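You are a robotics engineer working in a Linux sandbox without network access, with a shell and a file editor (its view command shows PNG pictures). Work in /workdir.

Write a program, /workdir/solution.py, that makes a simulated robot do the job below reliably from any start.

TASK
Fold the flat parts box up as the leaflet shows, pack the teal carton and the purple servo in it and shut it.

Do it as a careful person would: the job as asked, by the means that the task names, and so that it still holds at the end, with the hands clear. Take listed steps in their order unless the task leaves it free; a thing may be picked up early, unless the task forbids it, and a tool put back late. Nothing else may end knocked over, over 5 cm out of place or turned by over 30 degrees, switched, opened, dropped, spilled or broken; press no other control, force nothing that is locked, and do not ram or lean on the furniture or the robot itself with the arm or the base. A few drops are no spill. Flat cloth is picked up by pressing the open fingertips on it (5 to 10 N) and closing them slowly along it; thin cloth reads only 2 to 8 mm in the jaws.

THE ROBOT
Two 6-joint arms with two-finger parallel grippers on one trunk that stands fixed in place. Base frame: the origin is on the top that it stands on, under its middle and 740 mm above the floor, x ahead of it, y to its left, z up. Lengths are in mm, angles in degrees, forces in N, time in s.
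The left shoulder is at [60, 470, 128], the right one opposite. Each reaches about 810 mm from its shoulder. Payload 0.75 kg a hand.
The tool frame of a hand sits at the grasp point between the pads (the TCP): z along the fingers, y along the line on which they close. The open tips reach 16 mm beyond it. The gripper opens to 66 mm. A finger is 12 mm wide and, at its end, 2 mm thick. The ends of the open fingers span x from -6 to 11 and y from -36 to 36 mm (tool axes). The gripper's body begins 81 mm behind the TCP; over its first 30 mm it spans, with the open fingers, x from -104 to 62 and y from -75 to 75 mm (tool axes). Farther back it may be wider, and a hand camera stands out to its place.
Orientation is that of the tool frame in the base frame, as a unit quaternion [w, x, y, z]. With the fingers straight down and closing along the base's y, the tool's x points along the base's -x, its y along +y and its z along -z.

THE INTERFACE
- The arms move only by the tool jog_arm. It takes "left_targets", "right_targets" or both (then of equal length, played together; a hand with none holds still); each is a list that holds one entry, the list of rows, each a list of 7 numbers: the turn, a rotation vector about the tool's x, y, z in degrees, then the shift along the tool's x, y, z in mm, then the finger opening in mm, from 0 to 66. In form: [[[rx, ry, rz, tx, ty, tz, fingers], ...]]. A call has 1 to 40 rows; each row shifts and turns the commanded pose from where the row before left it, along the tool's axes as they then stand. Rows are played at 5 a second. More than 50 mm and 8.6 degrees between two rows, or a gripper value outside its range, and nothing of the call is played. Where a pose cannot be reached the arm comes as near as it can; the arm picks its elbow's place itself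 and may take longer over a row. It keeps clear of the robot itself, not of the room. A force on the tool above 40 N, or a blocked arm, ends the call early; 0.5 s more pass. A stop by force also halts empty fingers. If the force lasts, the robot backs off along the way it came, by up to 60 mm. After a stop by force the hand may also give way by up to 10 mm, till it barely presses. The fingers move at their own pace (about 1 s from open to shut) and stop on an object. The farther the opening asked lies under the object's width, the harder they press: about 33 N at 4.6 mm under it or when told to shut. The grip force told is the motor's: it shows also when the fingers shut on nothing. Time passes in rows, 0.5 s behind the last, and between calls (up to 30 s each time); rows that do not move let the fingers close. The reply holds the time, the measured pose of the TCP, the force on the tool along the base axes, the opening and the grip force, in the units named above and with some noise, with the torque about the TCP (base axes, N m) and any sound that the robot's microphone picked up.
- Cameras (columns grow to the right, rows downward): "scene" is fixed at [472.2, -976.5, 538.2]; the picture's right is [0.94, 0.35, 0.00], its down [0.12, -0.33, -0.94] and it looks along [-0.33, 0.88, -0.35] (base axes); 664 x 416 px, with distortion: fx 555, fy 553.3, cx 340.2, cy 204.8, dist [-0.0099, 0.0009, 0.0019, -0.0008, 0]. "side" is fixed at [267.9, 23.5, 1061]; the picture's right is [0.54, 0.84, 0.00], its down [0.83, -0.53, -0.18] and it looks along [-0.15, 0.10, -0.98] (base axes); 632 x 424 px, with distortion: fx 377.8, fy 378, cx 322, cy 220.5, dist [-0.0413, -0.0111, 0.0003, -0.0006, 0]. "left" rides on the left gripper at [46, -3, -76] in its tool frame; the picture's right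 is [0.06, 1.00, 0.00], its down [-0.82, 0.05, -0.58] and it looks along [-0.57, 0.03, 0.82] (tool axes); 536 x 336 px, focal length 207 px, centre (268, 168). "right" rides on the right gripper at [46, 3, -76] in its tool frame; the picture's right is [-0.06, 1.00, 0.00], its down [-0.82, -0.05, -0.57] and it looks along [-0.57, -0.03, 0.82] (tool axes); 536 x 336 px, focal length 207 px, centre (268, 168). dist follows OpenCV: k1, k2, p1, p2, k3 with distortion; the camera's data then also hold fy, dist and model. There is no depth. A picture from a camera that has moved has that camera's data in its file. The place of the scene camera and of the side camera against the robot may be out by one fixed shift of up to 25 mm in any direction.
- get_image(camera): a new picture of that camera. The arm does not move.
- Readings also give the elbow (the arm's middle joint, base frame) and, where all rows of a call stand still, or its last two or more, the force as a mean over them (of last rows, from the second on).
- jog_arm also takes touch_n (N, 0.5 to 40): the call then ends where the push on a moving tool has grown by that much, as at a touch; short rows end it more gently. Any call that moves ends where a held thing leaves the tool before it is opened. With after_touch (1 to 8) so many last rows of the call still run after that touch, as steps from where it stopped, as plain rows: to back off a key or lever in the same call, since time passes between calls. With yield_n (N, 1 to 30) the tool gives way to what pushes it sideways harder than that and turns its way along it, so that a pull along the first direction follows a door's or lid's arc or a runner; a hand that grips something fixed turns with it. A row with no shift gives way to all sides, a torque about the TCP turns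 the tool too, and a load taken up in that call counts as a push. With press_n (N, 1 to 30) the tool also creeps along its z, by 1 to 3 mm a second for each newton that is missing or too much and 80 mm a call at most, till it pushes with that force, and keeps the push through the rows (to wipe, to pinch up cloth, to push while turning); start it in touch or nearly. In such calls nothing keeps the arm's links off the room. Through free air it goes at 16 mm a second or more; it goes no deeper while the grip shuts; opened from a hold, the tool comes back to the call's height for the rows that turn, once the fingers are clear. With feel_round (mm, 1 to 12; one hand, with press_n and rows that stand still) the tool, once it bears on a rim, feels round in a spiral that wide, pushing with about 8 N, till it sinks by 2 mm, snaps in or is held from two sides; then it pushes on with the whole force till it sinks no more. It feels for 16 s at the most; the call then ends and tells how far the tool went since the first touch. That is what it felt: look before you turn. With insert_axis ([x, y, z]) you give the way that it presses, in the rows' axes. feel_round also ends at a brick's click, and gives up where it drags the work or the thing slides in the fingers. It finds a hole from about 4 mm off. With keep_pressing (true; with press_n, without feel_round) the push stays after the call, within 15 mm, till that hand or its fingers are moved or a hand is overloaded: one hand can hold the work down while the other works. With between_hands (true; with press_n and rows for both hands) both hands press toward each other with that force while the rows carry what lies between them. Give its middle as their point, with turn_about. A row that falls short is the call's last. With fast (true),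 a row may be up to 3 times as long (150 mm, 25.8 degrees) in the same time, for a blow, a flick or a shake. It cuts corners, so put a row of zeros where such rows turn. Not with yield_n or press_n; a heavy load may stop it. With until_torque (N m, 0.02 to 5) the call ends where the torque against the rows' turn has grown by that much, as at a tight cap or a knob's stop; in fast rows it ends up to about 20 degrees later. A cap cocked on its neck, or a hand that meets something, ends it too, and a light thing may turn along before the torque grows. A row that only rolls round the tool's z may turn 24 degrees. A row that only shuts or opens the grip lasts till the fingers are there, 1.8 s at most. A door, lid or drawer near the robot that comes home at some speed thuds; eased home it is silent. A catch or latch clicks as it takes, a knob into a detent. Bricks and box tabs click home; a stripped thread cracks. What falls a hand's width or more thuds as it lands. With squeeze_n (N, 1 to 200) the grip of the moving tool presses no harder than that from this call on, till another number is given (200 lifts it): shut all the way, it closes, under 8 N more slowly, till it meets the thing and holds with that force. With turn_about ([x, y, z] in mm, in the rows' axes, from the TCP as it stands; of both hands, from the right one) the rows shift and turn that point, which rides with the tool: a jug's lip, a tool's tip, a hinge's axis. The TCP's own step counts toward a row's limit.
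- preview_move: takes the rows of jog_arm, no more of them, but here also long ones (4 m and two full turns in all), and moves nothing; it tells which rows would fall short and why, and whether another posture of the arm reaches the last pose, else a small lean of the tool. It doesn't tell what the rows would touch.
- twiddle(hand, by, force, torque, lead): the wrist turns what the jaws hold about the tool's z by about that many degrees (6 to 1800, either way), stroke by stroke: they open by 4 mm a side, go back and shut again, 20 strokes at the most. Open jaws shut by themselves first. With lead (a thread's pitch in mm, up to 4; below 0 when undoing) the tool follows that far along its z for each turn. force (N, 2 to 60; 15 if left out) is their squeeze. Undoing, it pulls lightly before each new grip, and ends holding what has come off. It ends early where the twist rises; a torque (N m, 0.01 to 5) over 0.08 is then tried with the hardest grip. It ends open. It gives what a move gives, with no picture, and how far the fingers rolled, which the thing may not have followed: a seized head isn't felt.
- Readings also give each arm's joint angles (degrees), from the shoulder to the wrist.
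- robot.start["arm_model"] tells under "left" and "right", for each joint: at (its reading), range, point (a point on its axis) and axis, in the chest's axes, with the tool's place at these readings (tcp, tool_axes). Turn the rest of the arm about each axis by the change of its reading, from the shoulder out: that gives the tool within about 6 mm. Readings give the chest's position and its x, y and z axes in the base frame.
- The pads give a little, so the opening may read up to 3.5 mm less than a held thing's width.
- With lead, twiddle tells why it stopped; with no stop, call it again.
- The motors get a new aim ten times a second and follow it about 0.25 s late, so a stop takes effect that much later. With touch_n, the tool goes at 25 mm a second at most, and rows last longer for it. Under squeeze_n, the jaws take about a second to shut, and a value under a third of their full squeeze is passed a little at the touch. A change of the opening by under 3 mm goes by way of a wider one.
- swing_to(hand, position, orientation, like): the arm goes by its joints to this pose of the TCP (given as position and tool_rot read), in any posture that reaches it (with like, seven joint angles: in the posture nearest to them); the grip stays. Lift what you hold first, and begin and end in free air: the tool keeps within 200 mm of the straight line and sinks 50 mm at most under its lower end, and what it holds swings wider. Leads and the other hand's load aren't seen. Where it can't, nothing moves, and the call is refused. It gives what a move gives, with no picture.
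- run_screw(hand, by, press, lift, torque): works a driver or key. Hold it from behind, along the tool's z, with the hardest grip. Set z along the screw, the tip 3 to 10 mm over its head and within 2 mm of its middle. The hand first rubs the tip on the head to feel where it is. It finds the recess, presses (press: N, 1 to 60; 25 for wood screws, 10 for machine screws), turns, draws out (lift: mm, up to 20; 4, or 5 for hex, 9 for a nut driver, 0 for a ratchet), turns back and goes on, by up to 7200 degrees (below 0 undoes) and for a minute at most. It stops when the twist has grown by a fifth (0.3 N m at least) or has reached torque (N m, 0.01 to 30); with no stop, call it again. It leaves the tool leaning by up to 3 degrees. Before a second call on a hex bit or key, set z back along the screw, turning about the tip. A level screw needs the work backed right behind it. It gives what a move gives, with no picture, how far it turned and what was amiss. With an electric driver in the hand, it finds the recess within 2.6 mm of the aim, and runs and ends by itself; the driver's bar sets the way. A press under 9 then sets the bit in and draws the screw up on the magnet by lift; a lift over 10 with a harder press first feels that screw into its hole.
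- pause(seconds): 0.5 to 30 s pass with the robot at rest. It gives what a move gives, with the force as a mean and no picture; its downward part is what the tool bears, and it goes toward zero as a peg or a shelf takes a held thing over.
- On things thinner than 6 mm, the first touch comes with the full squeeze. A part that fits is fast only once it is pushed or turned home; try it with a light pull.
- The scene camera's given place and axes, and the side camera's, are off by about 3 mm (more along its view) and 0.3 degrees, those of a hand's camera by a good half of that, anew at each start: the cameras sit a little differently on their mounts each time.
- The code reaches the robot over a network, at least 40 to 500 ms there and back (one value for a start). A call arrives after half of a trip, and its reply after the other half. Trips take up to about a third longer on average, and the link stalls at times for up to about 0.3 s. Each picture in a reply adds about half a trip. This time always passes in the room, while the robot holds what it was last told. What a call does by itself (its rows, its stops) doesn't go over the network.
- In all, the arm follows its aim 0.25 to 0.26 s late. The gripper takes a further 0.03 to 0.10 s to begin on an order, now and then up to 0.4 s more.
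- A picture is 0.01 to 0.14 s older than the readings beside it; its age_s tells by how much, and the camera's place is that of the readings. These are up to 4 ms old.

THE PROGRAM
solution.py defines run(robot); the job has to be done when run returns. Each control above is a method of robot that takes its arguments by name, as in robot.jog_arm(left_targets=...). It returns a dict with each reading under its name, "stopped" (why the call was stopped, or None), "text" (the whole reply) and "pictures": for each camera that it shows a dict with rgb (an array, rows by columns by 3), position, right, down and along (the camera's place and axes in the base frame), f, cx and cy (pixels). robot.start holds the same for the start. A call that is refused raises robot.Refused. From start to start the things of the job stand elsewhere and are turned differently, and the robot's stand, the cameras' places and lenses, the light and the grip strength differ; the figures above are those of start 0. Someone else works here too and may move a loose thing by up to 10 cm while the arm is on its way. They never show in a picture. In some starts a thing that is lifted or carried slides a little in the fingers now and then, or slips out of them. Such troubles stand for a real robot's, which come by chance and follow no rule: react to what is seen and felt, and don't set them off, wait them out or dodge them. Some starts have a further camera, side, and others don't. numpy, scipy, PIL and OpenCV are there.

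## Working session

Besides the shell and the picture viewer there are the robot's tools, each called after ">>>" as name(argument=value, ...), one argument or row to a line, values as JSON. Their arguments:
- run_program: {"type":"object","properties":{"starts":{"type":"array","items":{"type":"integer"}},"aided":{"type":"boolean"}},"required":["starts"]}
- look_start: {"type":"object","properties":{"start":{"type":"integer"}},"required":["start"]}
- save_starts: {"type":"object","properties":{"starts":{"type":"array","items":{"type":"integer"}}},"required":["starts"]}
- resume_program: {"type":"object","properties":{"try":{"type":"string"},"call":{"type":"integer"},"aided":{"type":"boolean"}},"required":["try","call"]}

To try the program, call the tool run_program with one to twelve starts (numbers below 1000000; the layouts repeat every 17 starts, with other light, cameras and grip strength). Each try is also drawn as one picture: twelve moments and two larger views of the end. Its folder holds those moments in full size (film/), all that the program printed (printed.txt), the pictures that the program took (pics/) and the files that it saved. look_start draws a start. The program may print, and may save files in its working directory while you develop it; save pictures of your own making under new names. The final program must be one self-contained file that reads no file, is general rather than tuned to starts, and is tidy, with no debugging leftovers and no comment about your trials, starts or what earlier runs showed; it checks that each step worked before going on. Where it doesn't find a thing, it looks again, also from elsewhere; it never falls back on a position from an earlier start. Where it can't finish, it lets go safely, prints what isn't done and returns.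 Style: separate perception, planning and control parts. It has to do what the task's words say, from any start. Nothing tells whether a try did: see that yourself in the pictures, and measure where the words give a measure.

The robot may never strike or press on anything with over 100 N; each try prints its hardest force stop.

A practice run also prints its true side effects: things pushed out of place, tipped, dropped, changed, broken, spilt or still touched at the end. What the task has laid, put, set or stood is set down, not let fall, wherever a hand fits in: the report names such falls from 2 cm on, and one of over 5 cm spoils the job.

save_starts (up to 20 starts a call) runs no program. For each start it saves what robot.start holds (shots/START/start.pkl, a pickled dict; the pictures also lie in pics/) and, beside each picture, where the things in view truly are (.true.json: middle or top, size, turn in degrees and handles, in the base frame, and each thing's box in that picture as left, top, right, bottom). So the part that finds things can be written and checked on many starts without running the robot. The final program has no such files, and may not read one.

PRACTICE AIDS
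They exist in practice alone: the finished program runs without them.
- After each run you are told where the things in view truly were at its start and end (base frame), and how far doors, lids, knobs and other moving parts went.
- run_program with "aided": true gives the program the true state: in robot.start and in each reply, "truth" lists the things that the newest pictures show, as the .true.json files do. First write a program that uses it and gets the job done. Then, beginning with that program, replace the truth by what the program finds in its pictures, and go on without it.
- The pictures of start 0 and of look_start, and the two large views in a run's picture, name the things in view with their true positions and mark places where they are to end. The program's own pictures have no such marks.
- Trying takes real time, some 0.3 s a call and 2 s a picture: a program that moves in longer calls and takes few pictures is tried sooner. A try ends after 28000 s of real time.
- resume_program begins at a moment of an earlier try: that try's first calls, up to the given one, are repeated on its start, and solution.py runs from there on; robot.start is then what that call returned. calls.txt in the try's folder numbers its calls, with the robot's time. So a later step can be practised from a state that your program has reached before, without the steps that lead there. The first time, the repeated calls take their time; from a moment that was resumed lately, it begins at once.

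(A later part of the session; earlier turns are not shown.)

View /workdir/tmp/m.png

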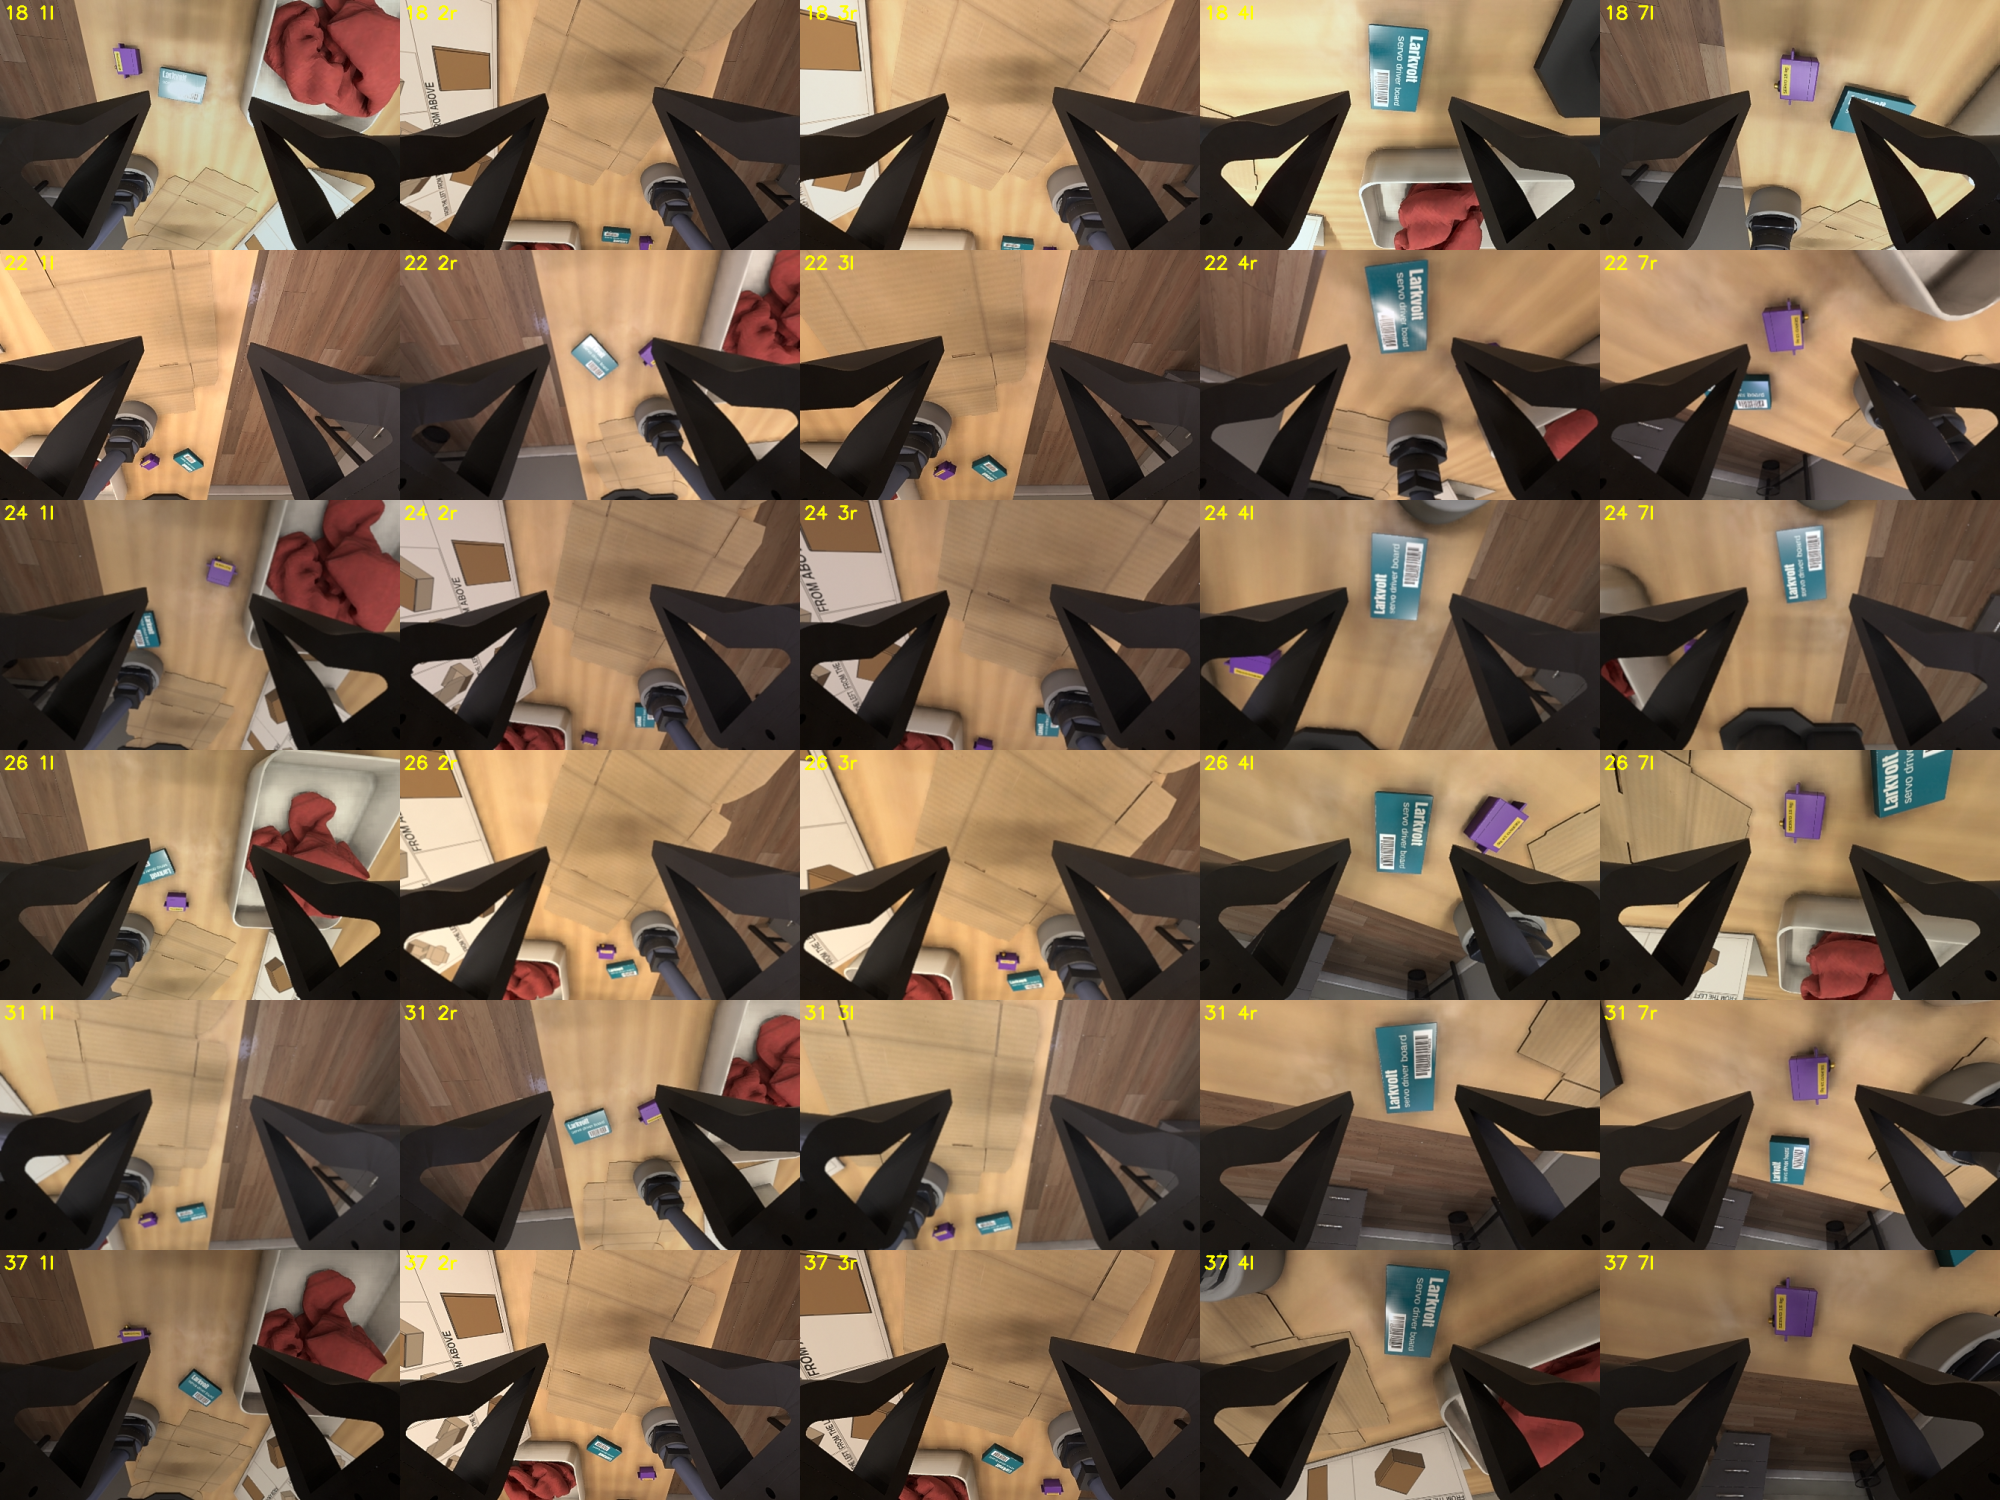

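```bash
cd /workdir; wc -l src/*.py dev/*.py; cat src/a_geometry.py src/b_model.py
```

```text
   80 src/a_geometry.py
  107 src/b_model.py
  356 src/c_tracker.py
  139 src/m_control.py
  675 src/p_plan.py
   11 dev/cam.py
  111 dev/dl.py
   79 dev/fit0.py
  119 dev/hook.py
   17 dev/kin.py
   29 dev/lib.py
   14 dev/mont.py
   39 dev/ops.py
    8 dev/ov.py
   43 dev/reg0.py
   12 dev/reg1.py
   10 dev/scan.py
   12 dev/t1.py
 1861 total
"""Fold the flat parts box, pack the teal carton and the purple servo, and shut the lid.

Parts: geometry, box model, perception, control, planning.
Lengths are in mm, angles in degrees, forces in N.
"""
from collections import namedtuple

import cv2
import numpy as np
from scipy.ndimage import gaussian_filter1d, minimum_filter1d
from scipy.spatial.transform import Rotation

# ======================================================================================
# Geometry
# ======================================================================================

X, Y, Z = np.eye(3)
HANDS = ("left", "right")
TIP = 15.5  # from the TCP to the fingertips
OPEN = 66.0


class Unfinished(Exception):
    """A step of the job cannot be done."""


def vec(*values):
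    return np.array(values, float)


def norm(v):
    return float(np.linalg.norm(v))


def unit(v):
    return np.asarray(v, float) / np.linalg.norm(v)


def sin(degrees):
    return np.sin(np.radians(degrees))


def cos(degrees):
    return np.cos(np.radians(degrees))


def wrap(degrees, period=360.0):
    return (degrees + period / 2) % period - period / 2


def turn(rotation_vector):
    """The rotation matrix of a rotation vector in degrees."""
    return cv2.Rodrigues(np.radians(np.asarray(rotation_vector, float)))[0]


def rotation_vector(matrix):
    return Rotation.from_matrix(matrix).as_rotvec(degrees=True)


class Frame(namedtuple("Frame", "axes origin")):
    """A rigid placement; calling it maps points from inside it to outside."""

    def __call__(self, points):
        return np.asarray(points, float) @ self.axes.T + self.origin

    def inside(self, points):
        return (np.asarray(points, float) - self.origin) @ self.axes

    def carry(self, inner):
        return Frame(self.axes @ inner.axes, self(inner.origin))

    def relative(self, outer):
        return Frame(self.axes.T @ outer.axes, self.inside(outer.origin))


def tool_frame(reading, hand):
    w, x, y, z = reading[hand + "_tool_rot"]
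    return Frame(Rotation.from_quat([x, y, z, w]).as_matrix(), vec(*reading[hand + "_position"]))


# ======================================================================================
# Box model
#
# Box frame: origin on the table under the middle of the floor, X to the right side,
# Y towards the lid, Z up. Outlines are those of the flat blank.
# ======================================================================================

BOARD = 3.0
SIDE_X, WALL_Y, EAR_Y = 91.5, 81.5, 78.2
WALL = 58.5
SIDE_EDGE, INNER_EDGE = 150.0, 202.0
LID_Y, FLAP_Y, WING_X = 139.5, 292.3, 86.0

# The outline starts and ends on the hinge; `cut` lists which of its edges are free.
Panel = namedtuple("Panel", "parent outward hinge outline cut")


def build_panels():
    def across(parent, sign, near, far, widths, cut):
        a, b = widths
        outline = [(-a, sign * near), (-b, sign * far), (b, sign * far), (a, sign * near)]
        return Panel(parent, sign * Y, near, outline, cut)

    panels = {"floor": across(None, 1, -WALL_Y, WALL_Y, (SIDE_X, SIDE_X), ())}
    for s in (-1, 1):
        side = [(SIDE_X, -EAR_Y), (SIDE_EDGE, -EAR_Y), (SIDE_EDGE, EAR_Y), (SIDE_X, EAR_Y)]
        panels["side", s] = Panel("floor", s * X, SIDE_X, [(s * x, y) for x, y in side], (1,))
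        for t in (-1, 1):
            ear = [(93.5, EAR_Y), (93.5, 137), (138, 137), (148.5, 117), (148.5, EAR_Y)]
            outline = [(s * x, t * y) for x, y in ear]
            panels["ear", s, t] = Panel(("side", s), t * Y, EAR_Y, outline, range(4))
    panels["front"] = across("floor", -1, WALL_Y, 140, (SIDE_X, SIDE_X), (0, 2))
    panels["top"] = across("front", -1, 140, 146.6, (88, 88), ())
    panels["inner"] = across("top", -1, 146.6, INNER_EDGE, (88, 86), range(3))
    panels["back"] = across("floor", 1, WALL_Y, LID_Y, (SIDE_X, SIDE_X), (0, 2))
    panels["lid"] = across("back", 1, LID_Y, FLAP_Y, (WING_X, WING_X), ())
    panels["flap"] = across("lid", 1, FLAP_Y, 341, (82, 71), range(3))
    for s in (-1, 1):
        wing = [(WING_X, 144), (104, 152), (123, 174), (136, 200), (136, 266), (WING_X, 284)]
        panels["wing", s] = Panel("lid", s * X, WING_X, [(s * x, y) for x, y in wing], range(5))
    return panels


PANELS = build_panels()
NAMES = list(PANELS)


def panel_frames(angles):
    """Where each panel lies in the box frame, for a list of fold angles in NAMES order."""
    frames = {}
    for (name, panel), angle in zip(PANELS.items(), angles):
        pivot = panel.outward * panel.hinge + Z * BOARD / 2
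        axes = turn(angle * vec(panel.outward[1], -panel.outward[0], 0))
        fold = Frame(axes, pivot - axes @ pivot)
        frames[name] = frames[panel.parent].carry(fold) if panel.parent else fold
    return frames


def family(name):
    """The indices of a panel and of all that hang on it."""
    members = [NAMES.index(name)]
    for child, panel in PANELS.items():
        if panel.parent == name:
            members += family(child)
    return members


def build_edges(spacing=12.0):
    """Short pieces of all creases and cut edges: middle, span, outward, panel, is-crease."""
    pieces = []
    for index, panel in enumerate(PANELS.values()):
        corners = np.array([(x, y, BOARD / 2) for x, y in panel.outline])
        lines = [(corners[i], corners[i + 1], False) for i in panel.cut]
        if panel.parent:
            lines.append((corners[-1], corners[0], True))
        for a, b, crease in lines:
            count = max(1, round(norm(b - a) / spacing))
            outward = unit(np.cross(b - a, Z))
            outward *= np.sign(outward @ (a - corners.mean(0)))
            for i in range(count):
                pieces.append((a + (b - a) * (i + 0.5) / count, (b - a) / count, outward,
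                               index, crease))
    columns = [np.array(column) for column in zip(*pieces)]
    return namedtuple("Edges", "middle span outward panel crease")(*columns)


EDGES = build_edges()


def hidden_by_panels(points, eye, frames):
    """Which points (box frame) lie behind some panel, seen from the eye."""
    hidden = np.zeros(len(points), bool)
    for name, panel in PANELS.items():
        start, ends = frames[name].inside(eye), frames[name].inside(points)
        height, heights = start[2] - BOARD / 2, ends[:, 2] - BOARD / 2
        behind = heights * np.sign(height) < -BOARD / 2 - 1
        if not behind.any():
            continue
        share = height / (height - heights[behind])
        hits = start[:2] + share[:, None] * (ends[behind, :2] - start[:2])
        corners = np.array(panel.outline)
        sides, offsets = np.roll(corners, -1, 0) - corners, hits[:, None] - corners
        cross = sides[:, 0] * offsets[..., 1] - sides[:, 1] * offsets[..., 0]
        hidden[behind] |= (cross > 0).all(1) | (cross < 0).all(1)
    return hidden
```

```bash
cd /workdir; cat src/c_tracker.py src/m_control.py
```

```text
# ======================================================================================
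# Perception
# ======================================================================================


CORNER = (8.0, 33.5)  # tool x and y of the fingertip corner that the hand camera sees


class Shot:
    """One picture of a hand camera, with the readings that belong to it."""

    def __init__(self, hand, picture, reading, mount_errors):
        self.hand = hand
        self.rgb = np.ascontiguousarray(picture["rgb"])
        self.focal, self.centre = picture["f"], vec(picture["cx"], picture["cy"])
        self.tool = tool_frame(reading, hand)
        axes = np.column_stack([picture[key] for key in ("right", "down", "along")])
        self.mount = self.tool.relative(Frame(axes, vec(*picture["position"])))
        error = self.mount_error(reading[hand + "_gripper_width"])
        if error is not None:
            mount_errors.append(error)
        if mount_errors:
            self.mount = Frame(self.mount.axes, self.mount.origin + np.median(mount_errors, 0))
        logs = np.log(self.rgb.astype(np.float32) + 8)
        self.free = self.clear_of_fingers(reading[hand + "_gripper_width"])
        red, blue = self.rgb[..., 0].astype(float), self.rgb[..., 2]
        dark = (red < 75) & (red < 1.5 * blue + 10)
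        robot = cv2.dilate(cv2.morphologyEx(dark.astype(np.uint8), cv2.MORPH_OPEN,
                                            np.ones((7, 7))), np.ones((3, 3)))
        warm = (red > 1.15 * blue + 5) & self.free
        # Channels: brightness, greyness, usable, card-coloured.
        self.layers = np.dstack([logs[..., 1], logs[..., 2] - logs[..., 1],
                                 self.free & (robot == 0), warm]).astype(np.float32)

    def project(self, points):
        """Pixels of points given in the camera's frame."""
        return points[..., :2] / np.maximum(points[..., 2:], 1.0) * self.focal + self.centre

    def mount_error(self, opening):
        """How far the camera sits from its given place, told by the open fingers' corners."""
        if opening < OPEN - 1.5:
            return None
        rows, sums = [], []
        for side in (-1, 1):
            corner = vec(CORNER[0], side * CORNER[1], TIP)
            left, top = np.rint(self.project(self.mount.inside(corner))).astype(int) - 18
            patch = cv2.resize(self.rgb[top:top + 36, left:left + 36, 0], None, fx=4, fy=4)
            finger, ground = np.percentile(patch, [10, 70])
            if np.percentile(patch[:12], 5) < 0.75 * ground or ground < 2 * finger:
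                return None
            down, across = np.nonzero(patch < (finger + ground) / 2)
            apex = np.argmin(down + 0.7 * side * across)
            pixel = vec(left + (across[apex] + 0.5) / 4, top + (down[apex] + 0.5) / 4)
            ray = self.mount.axes @ unit([*((pixel - self.centre) / self.focal), 1])
            rows.append(np.eye(3) - np.outer(ray, ray))
            sums.append(rows[-1] @ (corner - self.mount.origin))
        error = np.linalg.lstsq(np.vstack(rows), np.concatenate(sums), rcond=None)[0]
        fits = norm(np.vstack(rows) @ error - np.concatenate(sums)) < 1.0
        return error if fits and norm(error) < 9 else None

    def clear_of_fingers(self, opening):
        mask = np.ones(self.rgb.shape[:2], np.uint8)
        outline = [(8, -1, 17), (8, 5, 17), (17, 32, -35), (17, 150, -35), (-20, 150, -68),
                   (-20, -1, -68), (-8, -1, 17)]
        for side in (-1, 1):
            corners = np.array(outline, float) + [0, opening / 2, 0]
            pixels = self.project(self.mount.inside(corners * [1, side, 1]))
            cv2.fillPoly(mask, [np.rint(pixels).astype(np.int32)], 0)
        return mask > 0

    def sample(self, image, pixels):
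        grid = np.clip(pixels - 0.5, -99, 999).astype(np.float32).reshape(len(pixels), -1, 2)
        values = cv2.remap(image, grid, None, cv2.INTER_LINEAR)
        return values.reshape(pixels.shape[:-1] + image.shape[2:])


Match = namedtuple("Match", "pieces pixels normals scale offsets strength usable")


class Tracker:
    """Kalman filter over the box's pose, its fold angles and each hand's pose error.

    It is corrected by matching the model's creases and cut edges to a picture.
    """

    BOX = np.arange(6)  # x, y, z, pitch, roll, yaw
    ERROR = {"left": np.arange(6, 12), "right": np.arange(12, 18)}
    FOLDS = 18

    def __init__(self):
        self.state = np.zeros(self.FOLDS + len(NAMES))
        spread = [0.05] * 6 + [6, 6, 6, 2.5, 2.5, 3] * 2 + [0.05] * len(NAMES)
        self.covariance = np.diag(np.square(spread))
        self.votes, self.margins = {}, {}
        self.random = np.random.default_rng(0)

    # ---- what is believed

    def box(self, state=None):
        x, y, z, pitch, roll, yaw = (self.state if state is None else state)[self.BOX]
        return Frame(turn(yaw * Z) @ turn([pitch, roll, 0]), vec(x, y, z))

    def angle(self, name):
        return self.state[self.FOLDS + NAMES.index(name)]

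    def panel(self, name):
        """The frame that maps flat-blank coordinates of a panel into the box frame."""
        return panel_frames(self.state[self.FOLDS:])[name]

    def true_tool(self, hand, read, state=None):
        error = (self.state if state is None else state)[self.ERROR[hand]]
        return Frame(turn(error[3:]) @ read.axes, read.origin + error[:3])

    def read_tool(self, hand, true):
        error = self.state[self.ERROR[hand]]
        return Frame(turn(error[3:]).T @ true.axes, true.origin - error[:3])

    def camera(self, shot, state=None):
        return self.true_tool(shot.hand, shot.tool, state).carry(shot.mount)

    # ---- what the robot's own actions change

    def assume(self, index, value, spread):
        self.state[index] = value
        self.covariance[index, :] = self.covariance[:, index] = 0
        self.covariance[index, index] = np.square(spread)

    def folds_of(self, name):
        """The state's entries for a fold; the two creases of the wall's top go together."""
        return [self.FOLDS + NAMES.index(each) for each in (("top", "inner") if name == "top" else [name])]

    def expect(self, name, angle, spread):
        self.assume(self.folds_of(name), angle, spread)
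        self.votes.pop(name, None)

    def doubt(self, name, low, high, likely):
        """A fold has been worked on: its angle is open until the pictures agree on one."""
        angles = np.arange(low, high + 0.1, 1.5)
        self.expect(name, likely, 0.05)
        self.votes[name] = (angles, -np.abs(angles - likely) / 60)

    def place_box(self, x, y, yaw, spread, yaw_spread):
        self.assume([0, 1, 5], (x, y, yaw), (spread, spread, yaw_spread))

    def loosen(self, index, spread):
        self.covariance[index, index] += np.square(spread)

    def loosen_box(self, spread, yaw_spread):
        self.loosen([0, 1, 5], (spread, spread, yaw_spread))

    def loosen_hand(self, hand, shift, turned):
        """A hand's error wanders about zero as the hand moves."""
        index, usual = self.ERROR[hand], np.repeat([7.0, 2.8], 3)
        change = np.repeat([2 + 0.008 * shift + 0.02 * turned, 0.5 + 0.012 * turned], 3)
        kept = np.sqrt(1 - np.minimum(change / usual, 0.9) ** 2)
        self.state[index] *= kept
        self.covariance[index, :] *= kept[:, None]
        self.covariance[:, index] *= kept
        self.loosen(index, usual * np.sqrt(1 - kept ** 2))

    # ---- matching

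    def lines(self, shot, state, pieces):
        """The chosen edge pieces in the box frame, and the camera there."""
        frames = panel_frames(state[self.FOLDS:])
        camera = self.box(state).relative(self.camera(shot, state))
        panel = EDGES.panel[pieces]
        axes = np.array([frame.axes for frame in frames.values()])[panel]
        origins = np.array([frame.origin for frame in frames.values()])[panel]
        middle, span, outward = (np.einsum("nij,nj->ni", axes, column[pieces])
                                 for column in EDGES[:3])
        middle += origins
        sight, face = camera.origin - middle, axes[:, :, 2]
        on_face = EDGES.crease[pieces] | ((sight * outward).sum(1) < 0)
        middle += face * (np.sign((sight * face).sum(1)) * on_face * BOARD / 2)[:, None]
        return middle, span, outward, camera, frames

    def match(self, shot, state, pieces, reach):
        """How much the picture looks like each piece, at offsets across it (in pixels)."""
        middle, span, outward, camera, frames = self.lines(shot, state, pieces)
        pixels = shot.project(camera.inside(middle))
        along = shot.project(camera.inside(middle + span / 2)) - shot.project(
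            camera.inside(middle - span / 2))
        length = np.linalg.norm(along, axis=1)
        normals = along[:, ::-1] * [1, -1] / (length[:, None] + 1e-9)
        gain = ((shot.project(camera.inside(middle + outward)) - pixels) * normals).sum(1)
        normals *= np.where(gain < 0, -1, 1)[:, None]
        depth = camera.inside(middle)[:, 2]
        size = vec(*shot.rgb.shape[1::-1])
        keep = (depth > 30) & (length > 2) & (np.abs(pixels - size / 2) < size / 2 + reach).all(1)
        keep[keep] = ~hidden_by_panels(middle[keep], camera.origin, frames)
        if not keep.any():
            return None
        pieces, pixels, normals, along = pieces[keep], pixels[keep], normals[keep], along[keep]
        scale = shot.focal / depth[keep]

        offsets = np.arange(-reach - 7, reach + 7.1, 0.5)
        taps = np.linspace(-0.45, 0.45, 7)
        values = shot.sample(shot.layers, pixels[:, None, None]
                             + normals[:, None, None] * offsets[:, None, None]
                             + along[:, None, None] * taps[:, None])
        usable = minimum_filter1d(values[..., 2].min(2), 11, axis=1) > 0.5
        light, grey, _, warm = np.moveaxis(values.mean(2), -1, 0)

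        def derivative(profile, width, order):
            centred = profile - profile.mean(1, keepdims=True)
            return gaussian_filter1d(centred, 2 * width, 1, order, truncate=5) * (2 * width) ** order

        thin, wide = derivative(light, 1.1, 2), derivative(light, 2.2, 2)
        step = np.abs(derivative(light, 1.2, 1))
        close = (scale > 1.2)[:, None]
        groove = np.where(close, wide, derivative(light, 1.4, 2)) - 0.35 * step
        lying = ((middle[keep, 2] < 5) & (np.abs(outward[keep, 2]) < 0.2))[:, None]
        folded = (np.abs(state[self.FOLDS + EDGES.panel[pieces]]) > 20)[:, None]
        crease = np.where(folded, np.maximum(groove / 0.025, step / 0.05), groove / 0.012)
        flat_cut = np.maximum(-derivative(grey, 1.2, 1) / 0.015, (thin - 0.35 * step) / 0.04)
        raised_cut = np.maximum(np.where(close, wide, thin) / 0.06, step / 0.09)
        strength = np.where(EDGES.crease[pieces, None], crease,
                            np.where(lying, flat_cut, raised_cut))
        on_card = np.maximum(np.roll(warm, 8, 1), np.roll(warm, -8, 1)) > 0.5
        strength = np.tanh(strength).clip(0) * on_card * usable
        return Match(pieces, pixels, normals, scale, offsets, strength, usable)

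    def jacobian(self, shot, state, found, index):
        def across(trial):
            middle, _, _, camera, _ = self.lines(shot, trial, found.pieces)
            return (shot.project(camera.inside(middle)) * found.normals).sum(1)

        here, steps = across(state), np.eye(len(state))[index] * 0.01
        return np.column_stack([(across(state + step) - here) / 0.01 for step in steps]).clip(-40, 40)

    def search_pose(self, shot, state, pieces):
        """Cross-entropy search over the box's and the hand's pose, coarse to fine."""
        index = np.r_[self.BOX, self.ERROR[shot.hand]]
        prior = self.covariance[np.ix_(index, index)]
        information = np.linalg.inv(prior)
        state = state.copy()
        for reach, share in ((32, 1.5), (20, 0.4), (10, 0.08), (5, 0.01)):
            found = self.match(shot, state, pieces, reach)
            if found is None:
                break
            jacobian = self.jacobian(shot, state, found, index)
            expected = np.median(np.sqrt(((jacobian @ prior) * jacobian).sum(1) * share))
            mean, spread = np.zeros(len(index)), prior * share
            rows = np.arange(len(jacobian))
            evidence = found.strength - 0.15 * found.usable
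            for k in range(7):
                width = max(0.5, min(expected / 3, reach / 7) * 0.75 ** k)
                smooth = gaussian_filter1d(evidence, 2 * width, 1) * np.sqrt(width + 0.5)
                trials = mean + self.random.standard_normal((1200, len(index))) @ np.linalg.cholesky(spread).T
                trials[0] = mean
                columns = np.rint((trials @ jacobian.T - found.offsets[0]) * 2).astype(int)
                away = trials + (state - self.state)[index]
                scores = smooth[rows, columns.clip(0, len(found.offsets) - 1)].sum(1)
                scores -= 0.25 * ((away @ information) * away).sum(1)
                best = trials[np.argsort(-scores)[:60]]
                mean, spread = best.mean(0), np.cov(best.T) * 1.3 + prior * 1e-5
            state[index] += mean
        return state

    @staticmethod
    def peaks(found, slack=0.0):
        """For each piece: the offset and strength of its best match nearby, and if it shows."""
        tolerance = (1.0 + 1.2 * found.scale + slack)[:, None]
        weighted = found.strength * np.exp(-0.5 * (found.offsets / tolerance) ** 2)
        columns = weighted.argmax(1)
        return found.offsets[columns], weighted.max(1), found.usable[:, len(found.offsets) // 2]

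    def evidence(self, shot, state, pieces, known=None):
        """Points for the pieces that show and against those that should. Pieces that fall
        on a line which the `known` ones already explain count for nothing."""
        found = self.match(shot, state, pieces, 4)
        if found is None:
            return 0.0, 0
        _, strength, shows = self.peaks(found)
        if known is not None:
            gap = found.pixels[:, None] - known.pixels
            shows = shows & ~((np.abs((gap * known.normals).sum(2)) < 2 + known.scale)
                              & (np.linalg.norm(gap, axis=2) < 9 * known.scale)
                              & (np.abs(found.normals @ known.normals.T) > 0.95)).any(1)
        return float((strength - 0.42)[shows].sum()), int(shows.sum())

    def pieces_of(self, names):
        """Which pieces move when these panels turn."""
        moving = np.zeros(len(EDGES.panel), bool)
        for name in names:
            members = family(name)
            moving |= np.isin(EDGES.panel, members) & ~(EDGES.crease & (EDGES.panel == members[0]))
        return moving

    def fold_evidence(self, shot, name, angles):
        """How well a panel's edges match the picture at each of these fold angles."""
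        open_children = [other for other in self.votes if NAMES.index(other) in family(name)[1:]]
        pieces = np.flatnonzero(self.pieces_of([name]) & ~self.pieces_of(open_children))
        known = self.match(shot, self.state, np.flatnonzero(~self.pieces_of(self.votes)), 4)
        trial, scores = self.state.copy(), []
        for angle in angles:
            trial[self.folds_of(name)] = angle
            scores.append(self.evidence(shot, trial, pieces, known)[0])
        return np.array(scores)

    def vote(self, shot):
        """Add a picture's say on the doubted folds, and close those that it makes clear."""
        for name in [name for name in NAMES if name in self.votes]:
            angles, votes = self.votes[name]
            votes += self.fold_evidence(shot, name, angles)
            best = angles[np.argmax(gaussian_filter1d(votes, 1.0))]
            self.state[self.folds_of(name)] = best
            rival = votes[np.abs(angles - best) > 10].max(initial=0.0)
            self.margins[name] = votes.max() - max(rival, 0.0)
            if self.margins[name] > 4:
                self.expect(name, best, 2)

    def refine(self, shot, state, pieces):
        """Iterated Kalman correction from the pieces that match; the filter stays as it is."""
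        covariance = self.covariance
        index = np.r_[self.BOX, self.ERROR[shot.hand], self.FOLDS + 1:len(state)]
        for slack in (1.0, 0.0):
            found = self.match(shot, state, pieces, 6)
            if found is None:
                break
            offsets, strength, _ = self.peaks(found, slack)
            good = strength > 0.35
            if good.sum() < 6:
                break
            jacobian = np.zeros((good.sum(), len(state)))
            jacobian[:, index] = self.jacobian(shot, state, found, index)[good]
            noise = np.diag(((0.8 + 1.2 * found.scale[good]) / strength[good]) ** 2)
            cross = self.covariance @ jacobian.T
            gain = np.linalg.solve(jacobian @ cross + noise, cross.T).T
            state = self.state + gain @ (offsets[good] + jacobian @ (state - self.state))
            covariance = self.covariance - gain @ cross.T
        return state, (covariance + covariance.T) / 2

    def fit(self, shot):
        """The best explanation of a picture: its score, pieces in view, state and covariance."""
        pieces = np.flatnonzero(~self.pieces_of(self.votes))
        state, covariance = self.refine(shot, self.search_pose(shot, self.state, pieces), pieces)
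        return (*self.evidence(shot, state, pieces), state, covariance)

    def correct(self, shot):
        """Take in a picture; tells whether the box was recognised in it."""
        best, before = None, self.covariance.copy()
        for spread in (1.0, 6.0, 18.0):
            self.loosen_box(spread, spread / 5)
            result = self.fit(shot)
            best = result if best is None or result[0] > best[0] + 2 else best
            if best[0] > 0.25 * best[1] and best[1] >= 20:
                break
        score, count, state, covariance = best
        self.quality, self.covariance = (score, count), before
        if count < 15 or score < 0.12 * count:
            return False
        self.state, self.covariance = state, covariance
        self.vote(shot)
        return True
# ======================================================================================
# Control
# ======================================================================================

# A true tool frame in the base frame and a finger opening; None keeps the one before.
Pose = namedtuple("Pose", "frame opening", defaults=(None, None))
STILL = Pose()
WRIST, REACH = 200.0, 588.0  # from the wrist to the TCP, and at most to the shoulder


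class Arms:
    """Moves the hands to true poses, allowing for the errors that the tracker has seen."""

    def __init__(self, robot, tracker, reading):
        self.robot, self.tracker, self.reading = robot, tracker, reading
        self.aim = {hand: tool_frame(reading, hand) for hand in HANDS}
        self.asked = {hand: OPEN for hand in HANDS}
        self.last_shot = dict(self.aim)
        self.mount_errors = {hand: [] for hand in HANDS}
        self.pressing = {}
        self.shoulder = {hand: vec(60, 470 if hand == "left" else -470, 128) for hand in HANDS}

    def tool(self, hand):
        return self.tracker.true_tool(hand, tool_frame(self.reading, hand))

    def goal(self, hand):
        return self.tracker.true_tool(hand, self.aim[hand])

    def opening(self, hand):
        return self.reading[hand + "_gripper_width"]

    def force(self, hand):
        return vec(*self.reading[hand + "_ft_force"])

    def raised(self, hand, frame, height):
        """The frame at this height, or as high as the arm reaches there."""
        wrist = frame(vec(0, 0, -WRIST)) - self.shoulder[hand]
        spare = np.sqrt(max(0.0, REACH ** 2 - wrist[:2] @ wrist[:2])) - wrist[2]
        return Frame(frame.axes, frame.origin + Z * min(height - frame.origin[2], max(spare, 0.0)))

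    def rows(self, hand, poses, step, turn_step):
        """Rows that lead through the poses, and the aim and opening at their end."""
        here, opening, rows = self.aim[hand], self.asked[hand], []
        for pose in poses:
            there = here if pose.frame is None else self.tracker.read_tool(hand, pose.frame)
            wanted = opening if pose.opening is None else float(np.clip(pose.opening, 0, OPEN))
            shift, twist = there.origin - here.origin, rotation_vector(here.axes.T @ there.axes)
            count = int(max(1, np.ceil(norm(shift) / step), np.ceil(norm(twist) / turn_step)))
            for i in range(count):
                axes = here.axes @ turn(twist * i / count)
                rows.append([*map(float, twist / count), *map(float, shift @ axes / count), wanted])
            here, opening = there, wanted
        return rows, here, opening

    def move(self, hand, poses, step=40.0, turn_step=8.0, free=False, **options):
        """Play the poses; tells whether the hand was neither stopped nor held short."""
        rows, aim, self.asked[hand] = self.rows(hand, poses, step, turn_step)
        for first in range(0, len(rows), 40):
            self.reading = self.robot.jog_arm(**{hand + "_targets": [rows[first:first + 40]]},
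                                              **options)
            if self.reading["stopped"] or "out of reach" in self.reading["text"]:
                self.aim[hand] = tool_frame(self.reading, hand)
                for other in set(self.pressing) - {hand} if self.reading["stopped"] else ():
                    self.aim[other] = tool_frame(self.reading, other)
                    self.keep_pressing(other, self.pressing.pop(other), 4)
                return False
        lag = tool_frame(self.reading, hand).origin - aim.origin
        if "press_n" in options:
            axis = aim.axes @ options["insert_axis"]
            aim = Frame(aim.axes, aim.origin + axis * (lag @ axis + 4))
        elif free:
            aim = Frame(aim.axes, aim.origin + 0.4 * lag)
        self.aim[hand] = aim
        return True

    def settle(self, hand, pose, tolerance=2.5):
        """Go to a pose in free air and take out what the soft joints leave of the way."""
        done = self.move(hand, [pose], step=25)
        for _ in range(2):
            lag = self.tool(hand).origin - pose.frame.origin
            if not done or norm(lag) < tolerance:
                break
            self.aim[hand] = Frame(self.aim[hand].axes, self.aim[hand].origin + 0.8 * lag)
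            done = self.move(hand, [pose])
        return done

    def follow(self, hand, poses, most=(12, 12, 32), gain=0.7, step=6.0):
        """Go through the poses one by one, leading the soft arm by what it has lagged."""
        lead, most = self.goal(hand).origin - self.tool(hand).origin, vec(*most)
        for pose in poses:
            led = Frame(pose.frame.axes, pose.frame.origin + lead.clip(-most, most))
            done = self.move(hand, [Pose(led, pose.opening)], step=step, turn_step=4)
            lead = (lead.clip(-most, most) + gain * (pose.frame.origin - self.tool(hand).origin)) * done

    def relax(self, hand):
        """Command the place where the hand is, so that it stops pushing."""
        self.move(hand, [Pose(Frame(self.goal(hand).axes, self.tool(hand).origin))], step=15)

    def press(self, hand, newtons, poses, direction=-Z, **options):
        axis = self.goal(hand).axes.T @ unit(direction)
        return self.move(hand, poses, press_n=newtons, insert_axis=list(map(float, axis)), **options)

    def eased(self, hand, direction):
        """A push downward also shoves the tip away from the shoulder; this one does not."""
        home = unit((self.shoulder[hand] - self.tool(hand).origin) * [1, 1, 0])
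        return direction + 0.25 * max(0.0, -direction[2]) * home

    def downward(self, hand):
        return self.eased(hand, -Z)

    def keep_pressing(self, hand, newtons, rows):
        """Press down and stay so; the push is renewed when the other hand's stop ends it."""
        self.pressing.pop(hand, None)
        if rows:
            self.press(hand, 7, [STILL] * rows, self.downward(hand))
        for _ in range(3):
            if not self.press(hand, newtons, [STILL] * 4, self.downward(hand), keep_pressing=True):
                newtons *= 0.75
            elif self.force(hand)[2] > 0.9 * newtons:
                break
        log('   holds', hand, newtons, ii(self.force(hand)))
        self.pressing[hand] = newtons

    def shifted(self, hand, shift, opening=None):
        goal = self.goal(hand)
        return Pose(Frame(goal.axes, goal.origin + shift), opening)

    def wait(self, seconds):
        self.reading = self.robot.pause(seconds=seconds)

    def shot(self, hand):
        now, before = tool_frame(self.reading, hand), self.last_shot[hand]
        self.tracker.loosen_hand(hand, norm(now.origin - before.origin),
                                 norm(rotation_vector(now.axes.T @ before.axes)))
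        self.last_shot[hand] = now
        picture = self.robot.get_image(camera=hand)["pictures"][hand]
        return Shot(hand, picture, self.reading, self.mount_errors[hand])
```

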